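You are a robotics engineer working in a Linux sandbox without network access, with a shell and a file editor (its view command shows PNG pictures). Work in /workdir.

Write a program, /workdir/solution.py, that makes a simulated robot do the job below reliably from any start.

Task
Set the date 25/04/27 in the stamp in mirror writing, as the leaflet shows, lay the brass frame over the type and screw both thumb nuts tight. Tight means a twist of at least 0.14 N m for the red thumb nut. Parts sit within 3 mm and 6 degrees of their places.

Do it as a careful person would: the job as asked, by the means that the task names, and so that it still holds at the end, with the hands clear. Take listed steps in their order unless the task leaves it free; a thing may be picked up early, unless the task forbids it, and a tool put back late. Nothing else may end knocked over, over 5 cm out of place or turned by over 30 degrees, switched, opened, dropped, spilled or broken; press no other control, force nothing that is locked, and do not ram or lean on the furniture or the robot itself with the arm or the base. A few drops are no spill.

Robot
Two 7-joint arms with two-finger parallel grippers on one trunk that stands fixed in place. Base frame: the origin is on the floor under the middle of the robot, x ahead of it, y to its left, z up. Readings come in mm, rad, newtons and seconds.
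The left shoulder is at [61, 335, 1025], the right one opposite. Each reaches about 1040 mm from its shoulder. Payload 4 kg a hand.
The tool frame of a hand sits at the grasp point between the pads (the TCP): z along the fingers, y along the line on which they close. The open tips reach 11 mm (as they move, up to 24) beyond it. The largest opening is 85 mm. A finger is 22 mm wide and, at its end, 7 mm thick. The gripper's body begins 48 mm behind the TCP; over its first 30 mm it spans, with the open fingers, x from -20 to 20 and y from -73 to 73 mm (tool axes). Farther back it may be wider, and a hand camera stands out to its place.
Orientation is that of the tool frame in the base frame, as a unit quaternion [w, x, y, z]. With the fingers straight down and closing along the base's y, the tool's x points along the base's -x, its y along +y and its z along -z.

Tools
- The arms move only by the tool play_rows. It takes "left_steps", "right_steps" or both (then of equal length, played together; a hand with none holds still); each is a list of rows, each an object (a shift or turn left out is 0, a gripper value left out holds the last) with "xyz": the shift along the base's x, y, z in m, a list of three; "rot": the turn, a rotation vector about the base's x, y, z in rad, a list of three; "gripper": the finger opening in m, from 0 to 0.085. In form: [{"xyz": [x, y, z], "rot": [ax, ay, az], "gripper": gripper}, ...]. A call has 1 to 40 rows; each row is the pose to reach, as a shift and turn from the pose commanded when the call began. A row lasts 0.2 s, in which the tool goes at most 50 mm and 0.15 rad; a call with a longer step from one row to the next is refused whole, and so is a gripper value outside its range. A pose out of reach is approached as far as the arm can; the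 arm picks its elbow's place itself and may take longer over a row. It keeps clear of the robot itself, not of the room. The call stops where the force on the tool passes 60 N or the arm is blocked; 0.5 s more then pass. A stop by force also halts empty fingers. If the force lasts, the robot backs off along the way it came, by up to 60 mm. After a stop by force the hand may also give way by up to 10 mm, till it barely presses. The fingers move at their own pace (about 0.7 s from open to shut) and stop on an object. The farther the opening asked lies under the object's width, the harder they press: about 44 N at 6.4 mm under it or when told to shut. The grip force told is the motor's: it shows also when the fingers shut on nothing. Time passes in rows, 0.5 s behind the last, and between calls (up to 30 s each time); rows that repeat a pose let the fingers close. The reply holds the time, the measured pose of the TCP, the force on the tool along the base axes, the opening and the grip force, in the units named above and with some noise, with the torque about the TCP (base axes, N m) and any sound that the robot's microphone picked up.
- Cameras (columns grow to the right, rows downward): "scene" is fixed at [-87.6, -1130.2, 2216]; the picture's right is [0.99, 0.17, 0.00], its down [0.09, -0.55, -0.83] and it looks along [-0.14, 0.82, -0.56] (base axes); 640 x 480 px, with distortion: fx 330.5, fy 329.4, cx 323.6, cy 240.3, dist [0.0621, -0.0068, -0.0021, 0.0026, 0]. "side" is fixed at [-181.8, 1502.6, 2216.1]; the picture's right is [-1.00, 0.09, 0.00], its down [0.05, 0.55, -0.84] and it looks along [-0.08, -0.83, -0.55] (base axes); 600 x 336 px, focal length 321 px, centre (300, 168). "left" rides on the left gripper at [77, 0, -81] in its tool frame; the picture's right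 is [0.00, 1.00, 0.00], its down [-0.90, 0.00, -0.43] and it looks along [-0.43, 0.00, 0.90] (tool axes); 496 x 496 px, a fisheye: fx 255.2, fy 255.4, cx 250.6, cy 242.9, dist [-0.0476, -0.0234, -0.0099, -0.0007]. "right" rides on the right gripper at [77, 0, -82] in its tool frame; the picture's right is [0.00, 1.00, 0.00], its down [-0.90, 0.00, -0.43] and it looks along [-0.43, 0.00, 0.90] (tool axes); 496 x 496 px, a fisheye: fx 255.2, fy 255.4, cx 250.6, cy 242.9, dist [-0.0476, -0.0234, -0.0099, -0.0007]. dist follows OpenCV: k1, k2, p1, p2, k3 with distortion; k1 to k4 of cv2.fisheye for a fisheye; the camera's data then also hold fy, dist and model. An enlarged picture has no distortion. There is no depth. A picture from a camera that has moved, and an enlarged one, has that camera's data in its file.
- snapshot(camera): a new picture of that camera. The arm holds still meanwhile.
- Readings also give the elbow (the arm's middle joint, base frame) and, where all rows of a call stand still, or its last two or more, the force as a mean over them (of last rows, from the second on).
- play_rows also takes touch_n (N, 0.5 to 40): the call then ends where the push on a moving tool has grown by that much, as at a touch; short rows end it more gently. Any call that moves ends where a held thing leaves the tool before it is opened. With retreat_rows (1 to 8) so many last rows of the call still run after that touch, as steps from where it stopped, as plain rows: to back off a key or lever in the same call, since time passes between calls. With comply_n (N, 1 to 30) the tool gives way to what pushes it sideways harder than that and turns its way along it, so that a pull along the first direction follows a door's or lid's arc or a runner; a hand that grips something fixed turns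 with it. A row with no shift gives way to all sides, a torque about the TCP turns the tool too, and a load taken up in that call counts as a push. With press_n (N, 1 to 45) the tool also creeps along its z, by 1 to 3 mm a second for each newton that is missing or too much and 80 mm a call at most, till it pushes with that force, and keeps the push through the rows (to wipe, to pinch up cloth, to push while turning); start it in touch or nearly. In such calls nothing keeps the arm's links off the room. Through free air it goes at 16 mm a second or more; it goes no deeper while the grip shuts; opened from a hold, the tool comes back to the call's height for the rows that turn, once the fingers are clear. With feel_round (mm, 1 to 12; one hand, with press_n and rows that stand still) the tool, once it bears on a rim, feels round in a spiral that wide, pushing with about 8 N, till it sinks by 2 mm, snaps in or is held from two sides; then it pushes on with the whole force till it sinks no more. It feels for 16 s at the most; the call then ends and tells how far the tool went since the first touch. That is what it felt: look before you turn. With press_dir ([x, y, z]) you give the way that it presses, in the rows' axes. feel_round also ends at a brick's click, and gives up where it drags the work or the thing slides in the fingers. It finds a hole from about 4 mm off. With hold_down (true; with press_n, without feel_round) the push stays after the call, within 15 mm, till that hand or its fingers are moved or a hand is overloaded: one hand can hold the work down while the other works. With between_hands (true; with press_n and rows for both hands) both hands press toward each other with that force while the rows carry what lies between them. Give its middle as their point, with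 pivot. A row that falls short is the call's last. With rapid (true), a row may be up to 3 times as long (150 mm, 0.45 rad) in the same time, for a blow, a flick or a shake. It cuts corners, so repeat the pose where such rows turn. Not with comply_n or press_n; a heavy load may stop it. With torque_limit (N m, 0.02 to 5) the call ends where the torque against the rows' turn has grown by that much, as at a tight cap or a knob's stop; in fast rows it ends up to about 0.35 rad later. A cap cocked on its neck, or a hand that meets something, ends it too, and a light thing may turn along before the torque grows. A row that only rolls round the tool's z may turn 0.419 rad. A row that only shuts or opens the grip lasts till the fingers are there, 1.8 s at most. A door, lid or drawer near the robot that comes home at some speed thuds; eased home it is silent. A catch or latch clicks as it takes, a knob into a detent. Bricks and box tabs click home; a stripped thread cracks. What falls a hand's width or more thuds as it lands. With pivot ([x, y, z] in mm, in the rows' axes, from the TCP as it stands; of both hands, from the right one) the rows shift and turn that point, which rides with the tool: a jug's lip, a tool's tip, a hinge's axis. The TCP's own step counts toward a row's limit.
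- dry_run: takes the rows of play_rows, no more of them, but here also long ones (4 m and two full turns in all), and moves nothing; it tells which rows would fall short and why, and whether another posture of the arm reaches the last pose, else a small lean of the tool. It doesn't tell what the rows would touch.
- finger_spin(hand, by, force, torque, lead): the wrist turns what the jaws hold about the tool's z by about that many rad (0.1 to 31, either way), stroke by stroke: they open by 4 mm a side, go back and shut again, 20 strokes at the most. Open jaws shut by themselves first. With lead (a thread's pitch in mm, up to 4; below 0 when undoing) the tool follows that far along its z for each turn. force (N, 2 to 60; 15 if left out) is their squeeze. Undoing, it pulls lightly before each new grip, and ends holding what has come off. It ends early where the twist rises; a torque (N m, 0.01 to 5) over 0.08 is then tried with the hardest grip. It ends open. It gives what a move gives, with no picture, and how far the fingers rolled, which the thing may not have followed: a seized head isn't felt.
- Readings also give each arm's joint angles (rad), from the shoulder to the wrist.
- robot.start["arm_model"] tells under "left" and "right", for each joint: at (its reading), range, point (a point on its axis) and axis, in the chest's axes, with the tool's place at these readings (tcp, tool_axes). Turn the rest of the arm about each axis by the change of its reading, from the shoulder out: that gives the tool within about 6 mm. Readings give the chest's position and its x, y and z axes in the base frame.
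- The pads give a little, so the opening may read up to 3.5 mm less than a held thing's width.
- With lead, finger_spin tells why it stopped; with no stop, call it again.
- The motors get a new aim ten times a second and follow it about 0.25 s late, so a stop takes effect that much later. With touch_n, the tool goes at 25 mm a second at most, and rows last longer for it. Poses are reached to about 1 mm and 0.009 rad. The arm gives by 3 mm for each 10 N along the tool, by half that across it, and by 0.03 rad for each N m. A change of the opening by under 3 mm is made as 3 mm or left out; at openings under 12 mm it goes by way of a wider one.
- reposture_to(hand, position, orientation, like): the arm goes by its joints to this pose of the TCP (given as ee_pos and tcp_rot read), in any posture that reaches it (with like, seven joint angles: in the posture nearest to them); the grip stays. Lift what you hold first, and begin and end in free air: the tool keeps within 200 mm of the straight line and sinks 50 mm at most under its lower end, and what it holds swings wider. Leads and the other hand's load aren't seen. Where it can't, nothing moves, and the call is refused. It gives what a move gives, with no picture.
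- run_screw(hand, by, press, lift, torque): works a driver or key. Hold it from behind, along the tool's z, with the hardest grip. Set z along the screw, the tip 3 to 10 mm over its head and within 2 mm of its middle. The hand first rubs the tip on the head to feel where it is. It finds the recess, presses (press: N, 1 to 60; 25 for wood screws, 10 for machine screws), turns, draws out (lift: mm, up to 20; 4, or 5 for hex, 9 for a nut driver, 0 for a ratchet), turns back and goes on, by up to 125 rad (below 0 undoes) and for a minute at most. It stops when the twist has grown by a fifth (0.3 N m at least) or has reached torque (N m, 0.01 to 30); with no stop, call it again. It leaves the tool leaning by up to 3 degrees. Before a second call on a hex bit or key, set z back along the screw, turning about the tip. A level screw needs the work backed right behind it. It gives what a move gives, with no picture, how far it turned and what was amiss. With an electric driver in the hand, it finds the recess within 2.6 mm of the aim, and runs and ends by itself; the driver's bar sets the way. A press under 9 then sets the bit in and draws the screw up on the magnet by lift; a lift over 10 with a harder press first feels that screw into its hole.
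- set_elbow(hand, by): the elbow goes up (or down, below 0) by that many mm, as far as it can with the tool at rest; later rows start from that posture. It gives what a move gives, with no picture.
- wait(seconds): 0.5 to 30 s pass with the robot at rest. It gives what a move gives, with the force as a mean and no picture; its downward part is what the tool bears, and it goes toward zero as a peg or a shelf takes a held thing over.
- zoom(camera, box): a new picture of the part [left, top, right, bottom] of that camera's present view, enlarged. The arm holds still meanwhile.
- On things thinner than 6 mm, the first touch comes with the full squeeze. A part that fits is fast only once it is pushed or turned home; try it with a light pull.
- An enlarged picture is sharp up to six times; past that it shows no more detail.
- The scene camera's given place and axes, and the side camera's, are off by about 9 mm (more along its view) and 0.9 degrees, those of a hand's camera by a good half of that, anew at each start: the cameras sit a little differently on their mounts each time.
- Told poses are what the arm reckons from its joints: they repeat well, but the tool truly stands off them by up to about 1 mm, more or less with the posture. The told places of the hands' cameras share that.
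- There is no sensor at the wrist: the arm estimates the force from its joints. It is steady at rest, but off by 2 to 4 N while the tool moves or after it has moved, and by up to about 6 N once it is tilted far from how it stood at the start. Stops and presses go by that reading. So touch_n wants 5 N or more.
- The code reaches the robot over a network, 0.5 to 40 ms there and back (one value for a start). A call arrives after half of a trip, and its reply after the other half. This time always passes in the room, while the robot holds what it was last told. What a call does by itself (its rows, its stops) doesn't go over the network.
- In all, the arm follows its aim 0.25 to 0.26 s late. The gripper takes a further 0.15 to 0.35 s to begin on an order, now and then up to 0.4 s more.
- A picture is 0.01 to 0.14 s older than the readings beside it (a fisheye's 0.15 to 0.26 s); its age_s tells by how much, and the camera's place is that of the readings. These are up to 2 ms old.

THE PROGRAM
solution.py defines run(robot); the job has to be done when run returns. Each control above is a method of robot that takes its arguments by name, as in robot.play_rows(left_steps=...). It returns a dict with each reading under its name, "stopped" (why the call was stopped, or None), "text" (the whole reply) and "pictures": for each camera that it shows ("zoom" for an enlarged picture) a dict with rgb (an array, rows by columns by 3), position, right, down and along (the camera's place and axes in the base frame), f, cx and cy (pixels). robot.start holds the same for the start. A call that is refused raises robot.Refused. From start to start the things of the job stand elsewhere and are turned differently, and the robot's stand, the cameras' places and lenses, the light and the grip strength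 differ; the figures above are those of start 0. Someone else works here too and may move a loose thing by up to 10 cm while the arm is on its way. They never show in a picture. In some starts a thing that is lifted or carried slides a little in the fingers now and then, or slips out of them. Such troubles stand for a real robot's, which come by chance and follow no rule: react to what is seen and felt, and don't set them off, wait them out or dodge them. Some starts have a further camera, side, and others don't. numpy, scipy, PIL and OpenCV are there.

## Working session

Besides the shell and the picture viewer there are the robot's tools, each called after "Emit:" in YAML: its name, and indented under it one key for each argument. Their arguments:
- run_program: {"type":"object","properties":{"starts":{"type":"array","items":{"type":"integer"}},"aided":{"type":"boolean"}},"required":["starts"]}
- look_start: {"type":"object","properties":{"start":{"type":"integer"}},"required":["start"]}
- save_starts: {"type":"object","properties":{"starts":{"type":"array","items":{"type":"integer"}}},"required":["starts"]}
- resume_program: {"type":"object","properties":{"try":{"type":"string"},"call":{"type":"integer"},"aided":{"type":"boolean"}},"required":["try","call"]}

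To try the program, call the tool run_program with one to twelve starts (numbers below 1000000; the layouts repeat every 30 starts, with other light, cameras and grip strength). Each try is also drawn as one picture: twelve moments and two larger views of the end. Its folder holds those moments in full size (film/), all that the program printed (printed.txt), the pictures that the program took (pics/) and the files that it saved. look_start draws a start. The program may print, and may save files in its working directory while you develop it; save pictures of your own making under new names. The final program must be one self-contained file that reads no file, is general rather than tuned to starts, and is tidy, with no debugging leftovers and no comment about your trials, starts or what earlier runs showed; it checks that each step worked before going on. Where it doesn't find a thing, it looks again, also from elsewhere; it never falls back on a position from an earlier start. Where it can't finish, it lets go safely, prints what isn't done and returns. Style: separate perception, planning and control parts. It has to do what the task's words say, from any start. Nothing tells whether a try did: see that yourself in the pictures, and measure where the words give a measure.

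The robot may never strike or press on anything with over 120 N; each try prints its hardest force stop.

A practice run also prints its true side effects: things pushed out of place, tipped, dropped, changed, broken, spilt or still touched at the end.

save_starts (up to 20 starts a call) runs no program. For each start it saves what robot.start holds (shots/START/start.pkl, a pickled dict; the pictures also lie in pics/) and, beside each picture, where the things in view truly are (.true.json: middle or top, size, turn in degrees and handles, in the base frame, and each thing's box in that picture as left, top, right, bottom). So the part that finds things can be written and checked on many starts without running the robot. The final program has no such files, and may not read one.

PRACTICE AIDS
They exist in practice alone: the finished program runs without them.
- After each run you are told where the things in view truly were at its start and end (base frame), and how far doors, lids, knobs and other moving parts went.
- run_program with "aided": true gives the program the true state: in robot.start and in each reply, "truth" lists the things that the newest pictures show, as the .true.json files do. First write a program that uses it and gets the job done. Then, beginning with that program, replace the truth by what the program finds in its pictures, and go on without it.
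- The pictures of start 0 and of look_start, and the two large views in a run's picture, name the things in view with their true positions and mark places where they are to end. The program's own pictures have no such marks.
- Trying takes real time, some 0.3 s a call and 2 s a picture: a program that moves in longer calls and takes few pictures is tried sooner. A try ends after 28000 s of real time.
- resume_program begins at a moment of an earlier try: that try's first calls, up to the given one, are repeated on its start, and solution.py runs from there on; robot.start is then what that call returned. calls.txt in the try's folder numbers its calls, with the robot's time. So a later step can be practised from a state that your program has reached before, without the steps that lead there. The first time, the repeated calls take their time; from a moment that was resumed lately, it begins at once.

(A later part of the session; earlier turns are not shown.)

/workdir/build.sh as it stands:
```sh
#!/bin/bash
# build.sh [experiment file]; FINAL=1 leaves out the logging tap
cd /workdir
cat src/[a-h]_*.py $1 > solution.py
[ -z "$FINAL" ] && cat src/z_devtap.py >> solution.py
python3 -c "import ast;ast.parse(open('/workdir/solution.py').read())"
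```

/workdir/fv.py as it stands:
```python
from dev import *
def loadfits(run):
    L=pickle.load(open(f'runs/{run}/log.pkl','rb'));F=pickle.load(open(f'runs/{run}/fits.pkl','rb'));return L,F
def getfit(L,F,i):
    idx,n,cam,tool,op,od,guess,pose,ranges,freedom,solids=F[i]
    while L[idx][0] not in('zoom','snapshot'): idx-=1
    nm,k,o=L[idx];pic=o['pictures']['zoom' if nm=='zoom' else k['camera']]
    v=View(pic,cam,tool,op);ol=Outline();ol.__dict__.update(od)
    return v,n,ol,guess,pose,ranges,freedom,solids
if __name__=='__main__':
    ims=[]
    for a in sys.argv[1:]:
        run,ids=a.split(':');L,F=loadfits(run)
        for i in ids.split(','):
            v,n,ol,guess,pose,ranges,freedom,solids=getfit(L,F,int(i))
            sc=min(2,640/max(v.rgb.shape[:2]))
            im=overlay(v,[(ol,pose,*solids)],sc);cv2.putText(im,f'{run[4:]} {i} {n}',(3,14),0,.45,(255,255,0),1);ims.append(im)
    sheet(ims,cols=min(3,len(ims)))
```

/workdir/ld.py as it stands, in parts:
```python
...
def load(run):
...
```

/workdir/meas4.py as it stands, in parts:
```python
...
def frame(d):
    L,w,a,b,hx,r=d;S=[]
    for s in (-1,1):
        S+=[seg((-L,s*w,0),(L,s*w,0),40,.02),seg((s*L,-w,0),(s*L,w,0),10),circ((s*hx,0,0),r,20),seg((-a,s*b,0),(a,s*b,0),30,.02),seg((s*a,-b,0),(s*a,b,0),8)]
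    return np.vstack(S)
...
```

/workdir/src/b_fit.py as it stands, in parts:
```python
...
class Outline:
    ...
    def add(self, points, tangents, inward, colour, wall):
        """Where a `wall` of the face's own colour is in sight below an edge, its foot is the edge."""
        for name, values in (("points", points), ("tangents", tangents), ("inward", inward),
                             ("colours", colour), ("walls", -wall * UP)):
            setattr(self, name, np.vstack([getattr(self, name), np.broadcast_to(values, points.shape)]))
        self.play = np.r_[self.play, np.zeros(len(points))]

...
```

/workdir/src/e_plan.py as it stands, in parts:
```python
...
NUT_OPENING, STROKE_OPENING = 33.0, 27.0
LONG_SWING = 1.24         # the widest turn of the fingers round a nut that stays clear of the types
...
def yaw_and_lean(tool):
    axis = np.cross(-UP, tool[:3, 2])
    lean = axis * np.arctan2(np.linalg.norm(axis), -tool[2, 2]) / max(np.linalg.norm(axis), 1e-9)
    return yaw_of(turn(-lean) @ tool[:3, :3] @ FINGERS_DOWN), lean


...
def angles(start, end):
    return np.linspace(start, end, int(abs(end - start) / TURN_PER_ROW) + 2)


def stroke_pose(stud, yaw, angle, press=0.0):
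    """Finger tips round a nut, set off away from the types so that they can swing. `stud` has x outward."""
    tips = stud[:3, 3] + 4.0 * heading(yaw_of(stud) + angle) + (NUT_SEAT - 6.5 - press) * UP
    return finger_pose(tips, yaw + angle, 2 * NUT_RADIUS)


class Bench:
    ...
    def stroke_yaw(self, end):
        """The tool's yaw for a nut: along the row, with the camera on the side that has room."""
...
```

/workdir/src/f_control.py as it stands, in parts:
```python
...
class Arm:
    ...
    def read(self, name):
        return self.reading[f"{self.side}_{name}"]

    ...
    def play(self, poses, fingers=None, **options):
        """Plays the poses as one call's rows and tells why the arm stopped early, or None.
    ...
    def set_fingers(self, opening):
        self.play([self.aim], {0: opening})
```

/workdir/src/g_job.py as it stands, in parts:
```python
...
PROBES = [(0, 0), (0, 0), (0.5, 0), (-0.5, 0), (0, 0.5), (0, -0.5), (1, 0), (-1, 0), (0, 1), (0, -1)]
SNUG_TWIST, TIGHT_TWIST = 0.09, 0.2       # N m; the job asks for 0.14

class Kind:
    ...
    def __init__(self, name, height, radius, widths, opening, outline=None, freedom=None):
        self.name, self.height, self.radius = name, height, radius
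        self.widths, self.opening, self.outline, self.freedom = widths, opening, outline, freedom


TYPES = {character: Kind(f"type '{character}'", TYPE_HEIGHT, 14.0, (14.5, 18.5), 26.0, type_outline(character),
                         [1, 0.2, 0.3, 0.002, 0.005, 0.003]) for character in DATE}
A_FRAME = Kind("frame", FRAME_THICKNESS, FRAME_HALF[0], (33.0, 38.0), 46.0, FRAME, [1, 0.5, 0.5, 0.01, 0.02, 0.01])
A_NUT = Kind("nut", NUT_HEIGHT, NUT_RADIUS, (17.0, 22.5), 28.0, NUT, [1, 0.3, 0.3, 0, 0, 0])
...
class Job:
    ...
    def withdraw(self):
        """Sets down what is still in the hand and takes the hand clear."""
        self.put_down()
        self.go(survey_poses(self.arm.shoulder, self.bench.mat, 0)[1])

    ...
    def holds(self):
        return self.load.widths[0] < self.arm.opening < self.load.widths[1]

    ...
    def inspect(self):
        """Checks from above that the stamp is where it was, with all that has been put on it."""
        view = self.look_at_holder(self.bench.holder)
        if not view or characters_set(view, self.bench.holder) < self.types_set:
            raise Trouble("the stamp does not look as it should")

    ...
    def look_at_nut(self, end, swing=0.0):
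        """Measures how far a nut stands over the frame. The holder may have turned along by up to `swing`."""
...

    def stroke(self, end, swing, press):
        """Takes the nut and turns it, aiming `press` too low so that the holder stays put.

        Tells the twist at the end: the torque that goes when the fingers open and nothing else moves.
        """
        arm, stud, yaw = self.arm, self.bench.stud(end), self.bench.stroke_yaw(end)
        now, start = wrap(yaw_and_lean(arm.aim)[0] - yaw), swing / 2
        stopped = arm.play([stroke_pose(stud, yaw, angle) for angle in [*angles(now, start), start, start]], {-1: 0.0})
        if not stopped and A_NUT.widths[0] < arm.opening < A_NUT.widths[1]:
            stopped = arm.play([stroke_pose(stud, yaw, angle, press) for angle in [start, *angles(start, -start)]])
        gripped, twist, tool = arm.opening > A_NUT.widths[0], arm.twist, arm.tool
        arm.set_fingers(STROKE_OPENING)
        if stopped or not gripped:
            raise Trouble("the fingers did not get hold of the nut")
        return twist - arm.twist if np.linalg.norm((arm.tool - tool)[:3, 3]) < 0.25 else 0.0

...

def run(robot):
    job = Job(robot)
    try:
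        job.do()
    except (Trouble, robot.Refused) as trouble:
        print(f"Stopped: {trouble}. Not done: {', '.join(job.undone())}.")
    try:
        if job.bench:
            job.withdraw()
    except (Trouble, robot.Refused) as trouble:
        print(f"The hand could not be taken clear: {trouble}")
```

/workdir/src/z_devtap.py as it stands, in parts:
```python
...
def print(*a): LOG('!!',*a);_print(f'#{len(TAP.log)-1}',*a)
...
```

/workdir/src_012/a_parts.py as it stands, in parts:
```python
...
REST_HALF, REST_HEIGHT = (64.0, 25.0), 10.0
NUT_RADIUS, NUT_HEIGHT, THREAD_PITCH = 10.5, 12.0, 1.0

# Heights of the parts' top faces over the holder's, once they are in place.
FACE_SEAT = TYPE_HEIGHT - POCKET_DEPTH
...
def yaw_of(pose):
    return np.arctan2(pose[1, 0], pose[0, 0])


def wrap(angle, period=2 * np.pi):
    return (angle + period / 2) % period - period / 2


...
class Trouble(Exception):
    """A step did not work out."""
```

```bash
cd /workdir && cat > t26.py <<'E'
from dev import *
L=pickle.load(open(f'runs/{sys.argv[1]}/log.pkl','rb'))
s='right' if any('right_steps' in k for n,k,o in L[-20:]) else 'left'
def g(o,n): return np.array(o[s+'_'+n])
for i in range(3,len(L)):
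    n,k,o=L[i]
    if n=='play_rows' and len(k.get(s+'_steps',[]))==1 and L[i-1][0]=='play_rows' and L[i-2][0]=='play_rows' and k[s+'_steps'][0].get('gripper')==0.027:
        a,c=L[i-1][2],L[i-2][2];dF=g(a,'wrist_force')-g(o,'wrist_force');dT=g(a,'ft_torque')-g(o,'ft_torque')
        w,x,y,z=g(a,'tcp_rot');R=Rotation.from_quat([x,y,z,w]).as_matrix();dj=g(o,'joint angles')-g(a,'joint angles')
        print(i,'w',g(c,'gripper_width'),g(a,'gripper_width'),'move',(g(o,'ee_pos')-g(a,'ee_pos')).round(1),'dj',np.abs(dj).max().round(3),'dF tool',(R.T@dF).round(1),'dT',dT.round(2),'dt',round(o['time_s']-a['time_s'],1))
E
python3 t26.py 014_start70
```

```text
6 w 20.9 20.9 move [ 0.  -0.1  0.1] dj 0.002 dF tool [-1.6 -0.9 -6.6] dT [0.08 0.07 0.01] dt 1.6
9 w 20.4 19.9 move [0. 0. 0.] dj 0.002 dF tool [-1.6 -0.3 -6.4] dT [-0.01  0.01 -0.01] dt 1.9
12 w 20.4 20.4 move [0.1 0.1 0. ] dj 0.003 dF tool [-1.   0.1 -6.7] dT [ 0.1  -0.02  0.02] dt 1.9
21 w 20.9 20.9 move [0. 0. 0.] dj 0.002 dF tool [ -3.5  -2.  -10.5] dT [0.05 0.19 0.01] dt 1.6
27 w 20.9 20.9 move [-0.1  0.   0. ] dj 0.002 dF tool [ -3.   -1.4 -12.1] dT [0.04 0.17 0.  ] dt 1.6
33 w 20.9 20.9 move [0. 0. 0.] dj 0.002 dF tool [ -3.7  -1.9 -11.8] dT [-0.05  0.16  0.02] dt 1.5
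39 w 20.9 19.2 move [0. 0. 0.] dj 0.002 dF tool [-1.3 -0.1 -9.9] dT [-0.03  0.12  0.14] dt 1.5
48 w 19.7 19.7 move [0. 0. 0.] dj 0.002 dF tool [ -2.8  -3.3 -13.1] dT [0.09 0.04 0.03] dt 2.0
54 w 19.7 19.7 move [0. 0. 0.] dj 0.002 dF tool [ -2.8  -3.3 -13.5] dT [0.13 0.04 0.06] dt 2.0
60 w 19.7 19.2 move [0.  0.1 0. ] dj 0.002 dF tool [ -3.1  -4.2 -13.9] dT [0.06 0.1  0.1 ] dt 1.6
69 w 20.4 20.9 move [-0.1  0.  -0.1] dj 0.002 dF tool [-0.5 -0.7 -8.6] dT [0.   0.09 0.04] dt 1.6
75 w 20.4 20.9 move [ 0.   0.1 -0.1] dj 0.002 dF tool [-0.7 -1.3 -8.6] dT [0.   0.06 0.12] dt 1.5
81 w 19.9 20.9 move [ 0.   0.  -0.1] dj 0.0 dF tool [-0.9 -1.6 -9.2] dT [-0.04  0.08  0.16] dt 1.6
87 w 19.7 19.9 move [0. 0. 0.] dj 0.002 dF tool [ 0.1 -2.  -9.4] dT [0.03 0.11 0.22] dt 2.0
97 w 20.4 20.4 move [ 0.1 -0.6  0.2] dj 0.002 dF tool [  2.4   1.1 -14.1] dT [0.17 0.11 0.03] dt 1.5
103 w 20.4 19.2 move [-0.3  0.2  0. ] dj 0.003 dF tool [  2.    1.3 -11.9] dT [-0.04 -0.04  0.12] dt 2.0
109 w 20.9 20.9 move [ 0.  -0.2 -0.1] dj 0.002 dF tool [  1.5   1.1 -13. ] dT [ 0.05 -0.14  0.16] dt 1.5
116 w 19.7 19.7 move [-0.1  0.   0. ] dj 0.002 dF tool [ -2.3  -2.5 -13.3] dT [ 0.01 -0.01  0.22] dt 1.6
123 w 20.9 19.7 move [-0.2  0.2  0. ] dj 0.002 dF tool [  1.9   0.6 -10.1] dT [-0.03  0.    0.22] dt 1.6
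130 w 20.9 19.2 move [0.  0.  0.1] dj 0.001 dF tool [-1.9 -0.5 -8. ] dT [0.04 0.08 0.16] dt 1.6
136 w 20.9 19.2 move [-0.1 -0.1  0. ] dj 0.002 dF tool [-0.1 -1.2 -9.6] dT [0.04 0.01 0.2 ] dt 1.6
142 w 20.9 19.2 move [-0.1  0.1  0. ] dj 0.003 dF tool [-0.9 -0.4 -9.7] dT [0.04 0.06 0.14] dt 1.6
151 w 19.7 20.9 move [-0.2  0.1 -0.1] dj 0.002 dF tool [ -3.   -2.9 -15.8] dT [-0.03  0.15  0.2 ] dt 1.5
157 w 19.7 19.9 move [-0.1  0.   0. ] dj 0.002 dF tool [  0.   -2.6 -15.5] dT [-0.02  0.1   0.36] dt 1.6
166 w 20.9 19.7 move [0.  0.1 0. ] dj 0.002 dF tool [ -2.2  -1.1 -15.9] dT [0.09 0.28 0.15] dt 1.6
172 w 20.9 19.7 move [0. 0. 0.] dj 0.002 dF tool [ -3.   -3.8 -17. ] dT [ 0.15  0.15 -0.04] dt 1.5
178 w 20.9 19.7 move [0. 0. 0.] dj 0.003 dF tool [ -2.2  -3.4 -14.8] dT [0.13 0.09 0.13] dt 2.0
184 w 20.9 19.7 move [0.  0.1 0.1] dj 0.002 dF tool [ -1.5  -2.4 -16.3] dT [0.03 0.22 0.11] dt 2.0
190 w 20.9 19.7 move [-0.1  0.2  0. ] dj 0.003 dF tool [ -2.3  -3.8 -16.4] dT [ 0.07  0.19 -0.04] dt 1.6
196 w 20.9 19.7 move [-0.1  0.1  0. ] dj 0.002 dF tool [ -2.9  -3.2 -17.2] dT [0.   0.08 0.13] dt 1.6
205 w 19.7 19.7 move [-0.1  0.   0. ] dj 0.002 dF tool [ -1.2  -2.  -17.9] dT [0.   0.39 0.34] dt 1.6
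214 w 20.9 20.9 move [-0.1  0.  -0.1] dj 0.002 dF tool [ -4.5  -3.6 -27.2] dT [0.15 0.2  0.25] dt 2.0
220 w 20.4 19.9 move [-0.4  0.2  0. ] dj 0.004 dF tool [ -1.3  -1.7 -25.2] dT [-0.05  0.33  0.44] dt 2.0
```

```bash
cd /workdir && cat > t27.py <<'E'
import re,glob,numpy as np
S=[]
for f in sorted(glob.glob('runs/012*/log.txt')):
    cur=[];L=open(f).read().split('\n')
    for i,l in enumerate(L):
        if l.startswith('> nut_gap') or (l.startswith('< stroke') and 'True' in l):
            if len(cur)>=8:S.append(np.array(cur))
            cur=[]
        if l.startswith('> stroke'): cur.append(float(re.search(r' w=([\d.]+)',L[i+1])[1]))
print(len(S),S[0],S[3])
for n in(5,6,7,8,10,12,16):
    P=2*np.pi/n;r=[]
    for w in S:
        ph=np.arange(len(w))*1.24/P*2*np.pi;A=np.c_[np.cos(ph),np.sin(ph),ph*0+1];e=w-A@np.linalg.lstsq(A,w,rcond=None)[0];r.append(e.std()/w.std())
    print(n,np.median(r).round(2))
E
python3 t27.py
```

```text
32 [20.4 20.7 19.5 20.7 20.1 20.7 20.4 20.7 20.4 20.7 20.4 20.4] [20.4 20.1 20.7 19.5 20.7 20.4 20.7 20.4 20.7 20.4 20.7 20.4]
5 0.97
6 0.98
7 0.87
8 0.47
10 0.97
12 0.91
16 0.97
```

```bash
cd /workdir && cat > ed.py <<'E'
def edit(p,pairs):
    s=open(p).read()
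    for a,b in pairs:
        assert s.count(a)==1,(p,s.count(a),a);s=s.replace(a,b)
    open(p,'w').write(s)
def between(p,a,b,new):
    s=open(p).read();i=s.index(a);j=s.index(b,i);open(p,'w').write(s[:i]+new+s[j:])
E
python3 - <<'E'
from ed import *
between('src/g_job.py','    def stroke(self','def run(robot)','''    def stroke(self, end, start, stop, press):
        """Takes the nut and turns it, aiming `press` mm too low so that the holder stays put.

        Tells the twist at the end: the torque that goes when the fingers open and nothing else moves.
        """
        arm, stud, yaw = self.arm, self.bench.stud(end), self.bench.stroke_yaw(end)
        back = angles(wrap(yaw_and_lean(arm.aim)[0] - yaw), start)
        stopped = arm.play([stroke_pose(stud, yaw, angle) for angle in [*back, start, start]], {-1: 0.0})
        if not stopped and A_NUT.fits(arm.opening):
            stopped = arm.play([stroke_pose(stud, yaw, angle, press) for angle in [start, *angles(start, stop)]])
        width, twist, tool = arm.opening, arm.twist, arm.tool
        arm.set_fingers(STROKE_OPENING)
        if stopped or not A_NUT.fits(width):
            raise Trouble("the fingers did not get hold of the nut")
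        return twist - arm.twist if np.linalg.norm((arm.tool - tool)[:3, 3]) < 0.8 else 0.0

    def run_nut_down(self, end):
        """Runs a nut down to just over the frame; a lone tight nut would tip the frame."""
        for _ in range(6):
            strokes = int((self.look_at_nut(end) - 0.1) / THREAD_PITCH * 2 * np.pi / LONG_SWING)
            if strokes < 2:
                return self.nuts_down.add(end)
            for _ in range(min(strokes, 16)):
                if self.stroke(end, LONG_SWING / 2, -LONG_SWING / 2, 5.0) > SNUG_TWIST:
                    break
        raise Trouble("the nut does not run down its thread")

    def screw_to(self, end, twist):
        """Turns a nut in small steps till it takes this twist. Going back by one flat keeps the pads on flats."""
        steps, press = np.linspace(NUT_FLAT / 2, -NUT_FLAT / 2, 4), 9.0
        self.look_at_nut(end)
        for _ in range(12):
            yaw = yaw_of(self.bench.holder)
            reached = any(self.stroke(end, start, stop, press) > twist for start, stop in zip(steps, steps[1:]))
            self.look_at_nut(end, NUT_FLAT)
            if reached:
                return
            if abs(wrap(yaw_of(self.bench.holder) - yaw)) > 0.1:
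                press = min(press + 5.0, 19.0)
        raise Trouble("the nut does not get tight")

    def tighten(self):
        """Tightens the nuts by turns, so that the frame stays flat; the last round confirms both."""
        for twist in (SNUG_TWIST, TIGHT_TWIST, TIGHT_TWIST):
            for end in (-1, 1):
                self.screw_to(end, twist)
        self.inspect()
        self.tight = True


''')
edit('src/g_job.py',[("SNUG_TWIST, TIGHT_TWIST = 0.09, 0.2 ","SNUG_TWIST, TIGHT_TWIST = 0.095, 0.185 "),
("self.outline, self.freedom = widths, opening, outline, freedom\n","self.outline, self.freedom = widths, opening, outline, freedom\n\n    def fits(self, opening):\n        return self.widths[0] < opening < self.widths[1]\n"),
("return self.load.widths[0] < self.arm.opening < self.load.widths[1]","return self.load.fits(self.arm.opening)")])
edit('src/a_parts.py',[("NUT_RADIUS, NUT_HEIGHT, THREAD_PITCH = 10.5, 12.0, 1.0\n","NUT_RADIUS, NUT_HEIGHT, THREAD_PITCH = 10.5, 12.0, 1.0\nNUT_FLAT = np.pi / 4      # between the pads a nut behaves like an octagon\n")])
E
cat > exp/tw3.py <<'E'
def experiment(job):
    job.run_nut_down(1);job.tighten();job.withdraw()
E
cat > tw.sh <<'E'
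#!/bin/bash
# tw.sh run : twists, gaps while tightening
awk '/^> tighten/{on=1} on&&/^> screw_to/{printf "\n%s %s: ",$3,$4} on&&/^< stroke/{printf "%.2f ",$3} on&&/^< look_at_nut/{printf "[%.2f] ",$3} END{print ""}' runs/$1/log.txt
E
chmod +x tw.sh; python3 mkresume.py 012_start70 346 exp/tw3.py
```

```text
(no output)
```

Emit:
resume_program:
  try: "012_start70"
  call: 346

```text
start 70: the program ran to its end; ended at 946 s after 155 calls; force stops 0; side effects: none; picture: runs/015_start70/film.png
truly, at the start (base frame, mm): date stamp holder middle [607.0, -482.0, 745.0], turned -125.0 degrees; zero type middle [718.0, -234.0, 744.0], turned -138.0 degrees; two type middle [661.0, -285.0, 744.0], turned -138.0 degrees; two type middle [633.0, -311.0, 744.0], turned -138.0 degrees; four type middle [577.0, -362.0, 744.0], turned -138.0 degrees; five type middle [680.0, -193.0, 744.0], turned -138.0 degrees; seven type middle [652.0, -218.0, 744.0], turned -138.0 degrees; slash type middle [595.0, -269.0, 744.0], turned -138.0 degrees; slash type middle [567.0, -295.0, 744.0], turned -138.0 degrees; brass clamp frame middle [438.0, -471.0, 732.0], turned -122.0 degrees; red thumb nut middle [713.0, -381.0, 726.0], turned 138.0 degrees; red thumb nut middle [293.0, -602.0, 726.0], turned 24.0 degrees; drinking water tap middle [484.0, 103.0, 807.0], turned to 0.0 degrees (shut 0.0, open 25.0); frame rest middle [438.0, -471.0, 725.0], turned -122.0 degrees; mailer leaflet middle [510.0, -857.0, 853.0], turned 45.0 degrees; three type middle [605.0, -336.0, 744.0], turned -138.0 degrees
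truly, at the end (base frame, mm): date stamp holder middle [607.0, -478.0, 745.0], turned -129.0 degrees; zero type middle [601.0, -485.0, 760.0], turned -129.0 degrees; two type middle [567.0, -527.0, 760.0], turned -129.0 degrees; two type middle [635.0, -443.0, 760.0], turned -129.0 degrees; four type middle [612.0, -471.0, 760.0], turned -129.0 degrees; five type middle [579.0, -513.0, 760.0], turned -129.0 degrees; seven type middle [647.0, -429.0, 760.0], turned -129.0 degrees; slash type middle [590.0, -499.0, 760.0], turned -129.0 degrees; slash type middle [624.0, -457.0, 760.0], turned -129.0 degrees; brass clamp frame middle [607.0, -477.0, 758.0], turned -129.0 degrees; red thumb nut middle [551.0, -547.0, 767.0], turned -172.0 degrees; red thumb nut middle [663.0, -409.0, 767.0], turned 53.0 degrees; frame rest middle [438.0, -471.0, 725.0], turned -122.0 degrees; three type middle [605.0, -336.0, 744.0], turned -138.0 degrees; type rack middle [628.0, -277.0, 726.0], turned -138.0 degrees; eight type middle [624.0, -244.0, 744.0], turned -138.0 degrees
truly, parts that move: drinking water tap turns from 0 (shut) to 25 (open) degrees: 0 at the start, 0 to 0 on the way, 0 at the end
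```

```bash
cd /workdir && ./tw.sh 015_start70; python3 t26.py 015_start70 | awk '{print $3,$4}' | tr '\n' ';'
```

```text
[-1, 0.095]: [-0.01] 0.00 0.01 0.00 [-0.14] 0.00 -0.03 0.01 [-0.22] 0.00 -0.01 0.05 [-0.34] 0.06 0.11 [-0.42] 
[1, 0.095]: [0.21] 0.04 0.09 -0.04 [0.11] 0.07 0.03 0.05 [0.02] 0.09 0.10 [-0.06] 
[-1, 0.185]: [-0.39] 0.10 -0.10 0.28 [-0.44] 
[1, 0.185]: [-0.06] 0.07 0.13 0.32 [-0.19] 
[-1, 0.185]: [-0.44] 0.31 [-0.42] 
[1, 0.185]: [-0.13] 0.33 [-0.19] 
20.9 20.9;20.4 19.7;20.9 20.9;20.4 19.7;20.9 20.9;20.9 20.9;20.9 20.9;20.9 20.9;20.9 20.9;20.9 20.9;20.9 20.4;20.4 19.7;19.7 19.7;19.7 19.2;19.2 19.2;20.9 20.9;20.9 20.9;20.9 20.9;20.9 20.9;20.9 19.7;19.7 19.7;19.2 19.2;19.2 19.2;20.9 20.9;20.9 19.7;19.7 19.7;20.9 20.9;20.9 20.9;20.9 20.9;19.7 20.9;20.9 20.9;
```

```bash
cd /workdir && ./build.sh && python3 -m pyflakes solution.py 2>/dev/null | head
```

```text
(no output)
```

Emit:
run_program:
  starts: [80,81]

```text
start 80: the program ran to its end; ended at 1032 s after 565 calls; force stops 0; side effects: none; picture: runs/016_start80/film.png
truly, at the start (base frame, mm): date stamp holder middle [660.0, -379.0, 745.0], turned -143.0 degrees; zero type middle [678.0, -192.0, 744.0], turned -130.0 degrees; two type middle [629.0, -251.0, 744.0], turned -130.0 degrees; two type middle [605.0, -280.0, 744.0], turned -130.0 degrees; four type middle [557.0, -339.0, 744.0], turned -130.0 degrees; five type middle [635.0, -157.0, 744.0], turned -130.0 degrees; seven type middle [611.0, -186.0, 744.0], turned -130.0 degrees; slash type middle [562.0, -245.0, 744.0], turned -130.0 degrees; slash type middle [538.0, -274.0, 744.0], turned -130.0 degrees; brass clamp frame middle [399.0, -430.0, 732.0], turned -128.0 degrees; red thumb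 nut middle [368.0, -372.0, 726.0], turned 26.0 degrees; red thumb nut middle [565.0, -476.0, 726.0], turned -8.0 degrees; drinking water tap middle [449.0, 138.0, 807.0], turned to 0.0 degrees (shut 0.0, open 25.0); frame rest middle [399.0, -430.0, 725.0], turned -128.0 degrees; mailer leaflet middle [475.0, -821.0, 853.0], turned 45.0 degrees; three type middle [581.0, -310.0, 744.0], turned -130.0 degrees
truly, at the end (base frame, mm): date stamp holder middle [673.0, -278.0, 745.0], turned 154.0 degrees; zero type middle [665.0, -274.0, 760.0], turned 154.0 degrees; two type middle [617.0, -250.0, 760.0], turned 154.0 degrees; two type middle [714.0, -298.0, 760.0], turned 154.0 degrees; four type middle [681.0, -282.0, 760.0], turned 154.0 degrees; five type middle [632.0, -258.0, 760.0], turned 154.0 degrees; seven type middle [730.0, -306.0, 760.0], turned 154.0 degrees; slash type middle [649.0, -266.0, 760.0], turned 154.0 degrees; slash type middle [697.0, -290.0, 760.0], turned 154.0 degrees; brass clamp frame middle [674.0, -278.0, 758.0], turned 154.0 degrees; red thumb nut middle [753.0, -318.0, 767.0], turned -56.0 degrees; red thumb nut middle [593.0, -239.0, 767.0], turned -99.0 degrees; frame rest middle [399.0, -430.0, 725.0], turned -128.0 degrees; three type middle [528.0, -210.0, 744.0], turned -157.0 degrees; type rack middle [570.0, -162.0, 726.0], turned -158.0 degrees; drinking water tap middle [449.0, 138.0, 807.0], turned to 0.0 degrees (shut 0.0, open 25.0)
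truly, parts that move: drinking water tap turns from 0 (shut) to 25 (open) degrees: 0 at the start, 0 to 0 on the way, 0 at the end
#491 Looking again: the stamp does not look as it should.

start 81: the program ran to its end; ended at 946 s after 494 calls; force stops 0; side effects: none; picture: runs/016_start81/film.png
truly, at the start (base frame, mm): date stamp holder middle [758.0, 318.0, 745.0], turned -107.0 degrees; zero type middle [629.0, 439.0, 744.0], turned -89.0 degrees; two type middle [630.0, 363.0, 744.0], turned -89.0 degrees; two type middle [630.0, 325.0, 744.0], turned -89.0 degrees; four type middle [631.0, 249.0, 744.0], turned -89.0 degrees; five type middle [573.0, 439.0, 744.0], turned -89.0 degrees; seven type middle [574.0, 401.0, 744.0], turned -89.0 degrees; slash type middle [574.0, 325.0, 744.0], turned -89.0 degrees; slash type middle [575.0, 287.0, 744.0], turned -89.0 degrees; brass clamp frame middle [560.0, 94.0, 732.0], turned -86.0 degrees; red thumb nut middle [698.0, -60.0, 726.0], turned -172.0 degrees; red thumb nut middle [757.0, 84.0, 726.0], turned -165.0 degrees; drinking water tap middle [220.0, 515.0, 807.0], turned to 0.0 degrees (shut 0.0, open 25.0); frame rest middle [560.0, 94.0, 725.0], turned -86.0 degrees; eight type middle [574.0, 363.0, 744.0], turned -89.0 degrees; one type middle [630.0, 401.0, 744.0], turned -89.0 degrees
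truly, at the end (base frame, mm): date stamp holder middle [720.0, 318.0, 745.0], turned -122.0 degrees; zero type middle [715.0, 310.0, 760.0], turned -122.0 degrees; two type middle [686.0, 264.0, 760.0], turned -122.0 degrees; two type middle [744.0, 356.0, 760.0], turned -122.0 degrees; four type middle [724.0, 325.0, 760.0], turned -122.0 degrees; five type middle [696.0, 279.0, 760.0], turned -122.0 degrees; seven type middle [753.0, 371.0, 760.0], turned -122.0 degrees; slash type middle [705.0, 295.0, 760.0], turned -122.0 degrees; slash type middle [734.0, 341.0, 760.0], turned -122.0 degrees; brass clamp frame middle [719.0, 317.0, 758.0], turned -122.0 degrees; red thumb nut middle [767.0, 393.0, 767.0], turned 29.0 degrees; red thumb nut middle [673.0, 242.0, 767.0], turned 141.0 degrees; frame rest middle [560.0, 94.0, 725.0], turned -86.0 degrees; three type middle [622.0, 287.0, 744.0], turned -92.0 degrees; type rack middle [596.0, 345.0, 726.0], turned -92.0 degrees; eight type middle [569.0, 364.0, 744.0], turned -92.0 degrees
truly, parts that move: drinking water tap turns from 0 (shut) to 25 (open) degrees: 0 at the start, 0 to 0 on the way, 0 at the end
```

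```bash
cd /workdir && ls && ls tries 2>/dev/null | tail; cat tw.sh; cat ctx.sh; wc -l src/*.py
```

```text
build.sh
cache
cache.py
cal11.npy
cal11b.npy
ctx.sh
dev.py
ed.py
exp
exp1.py
exp2.py
exp3.py
explib.py
fv.py
glyphs.pkl
lay.py
lay2.py
ld.py
mats.pkl
meas.py
meas2.py
meas3.py
meas4.py
meas5.py
mkresume.py
mont.py
pics
reach.py
runs
shots
solution.py
src
src_012
start0
t1.py
t10.py
t11.py
t12.py
t13.py
t14.py
t15.py
t16.py
t17.py
t18.py
t19.py
t2.py
t20.py
t21.py
t22.py
t23.py
t24.py
t25.py
t26.py
t27.py
t3.py
t4.py
t5.py
t6.py
t7.py
t8.py
t9.py
tab.py
tw.sh
zm.py
#!/bin/bash
# tw.sh run : twists, gaps while tightening
awk '/^> tighten/{on=1} on&&/^> screw_to/{printf "\n%s %s: ",$3,$4} on&&/^< stroke/{printf "%.2f ",$3} on&&/^< look_at_nut/{printf "[%.2f] ",$3} END{print ""}' runs/$1/log.txt
#!/bin/bash
# ctx.sh run before after [nth]
grep -B$2 -A$3 -m${4:-1} '^!!' runs/$1/log.txt | sed -e 's/ j=\[[^]]*\]//' -e "s/play_rows //" -e "s/'camera': //" -e 's/the commanded pose is now the measured one//' | cut -c1-230
  121 src/a_parts.py
  413 src/b_fit.py
  211 src/c_find.py
  300 src/e_plan.py
  122 src/f_control.py
  481 src/g_job.py
   75 src/z_devtap.py
 1723 total
```

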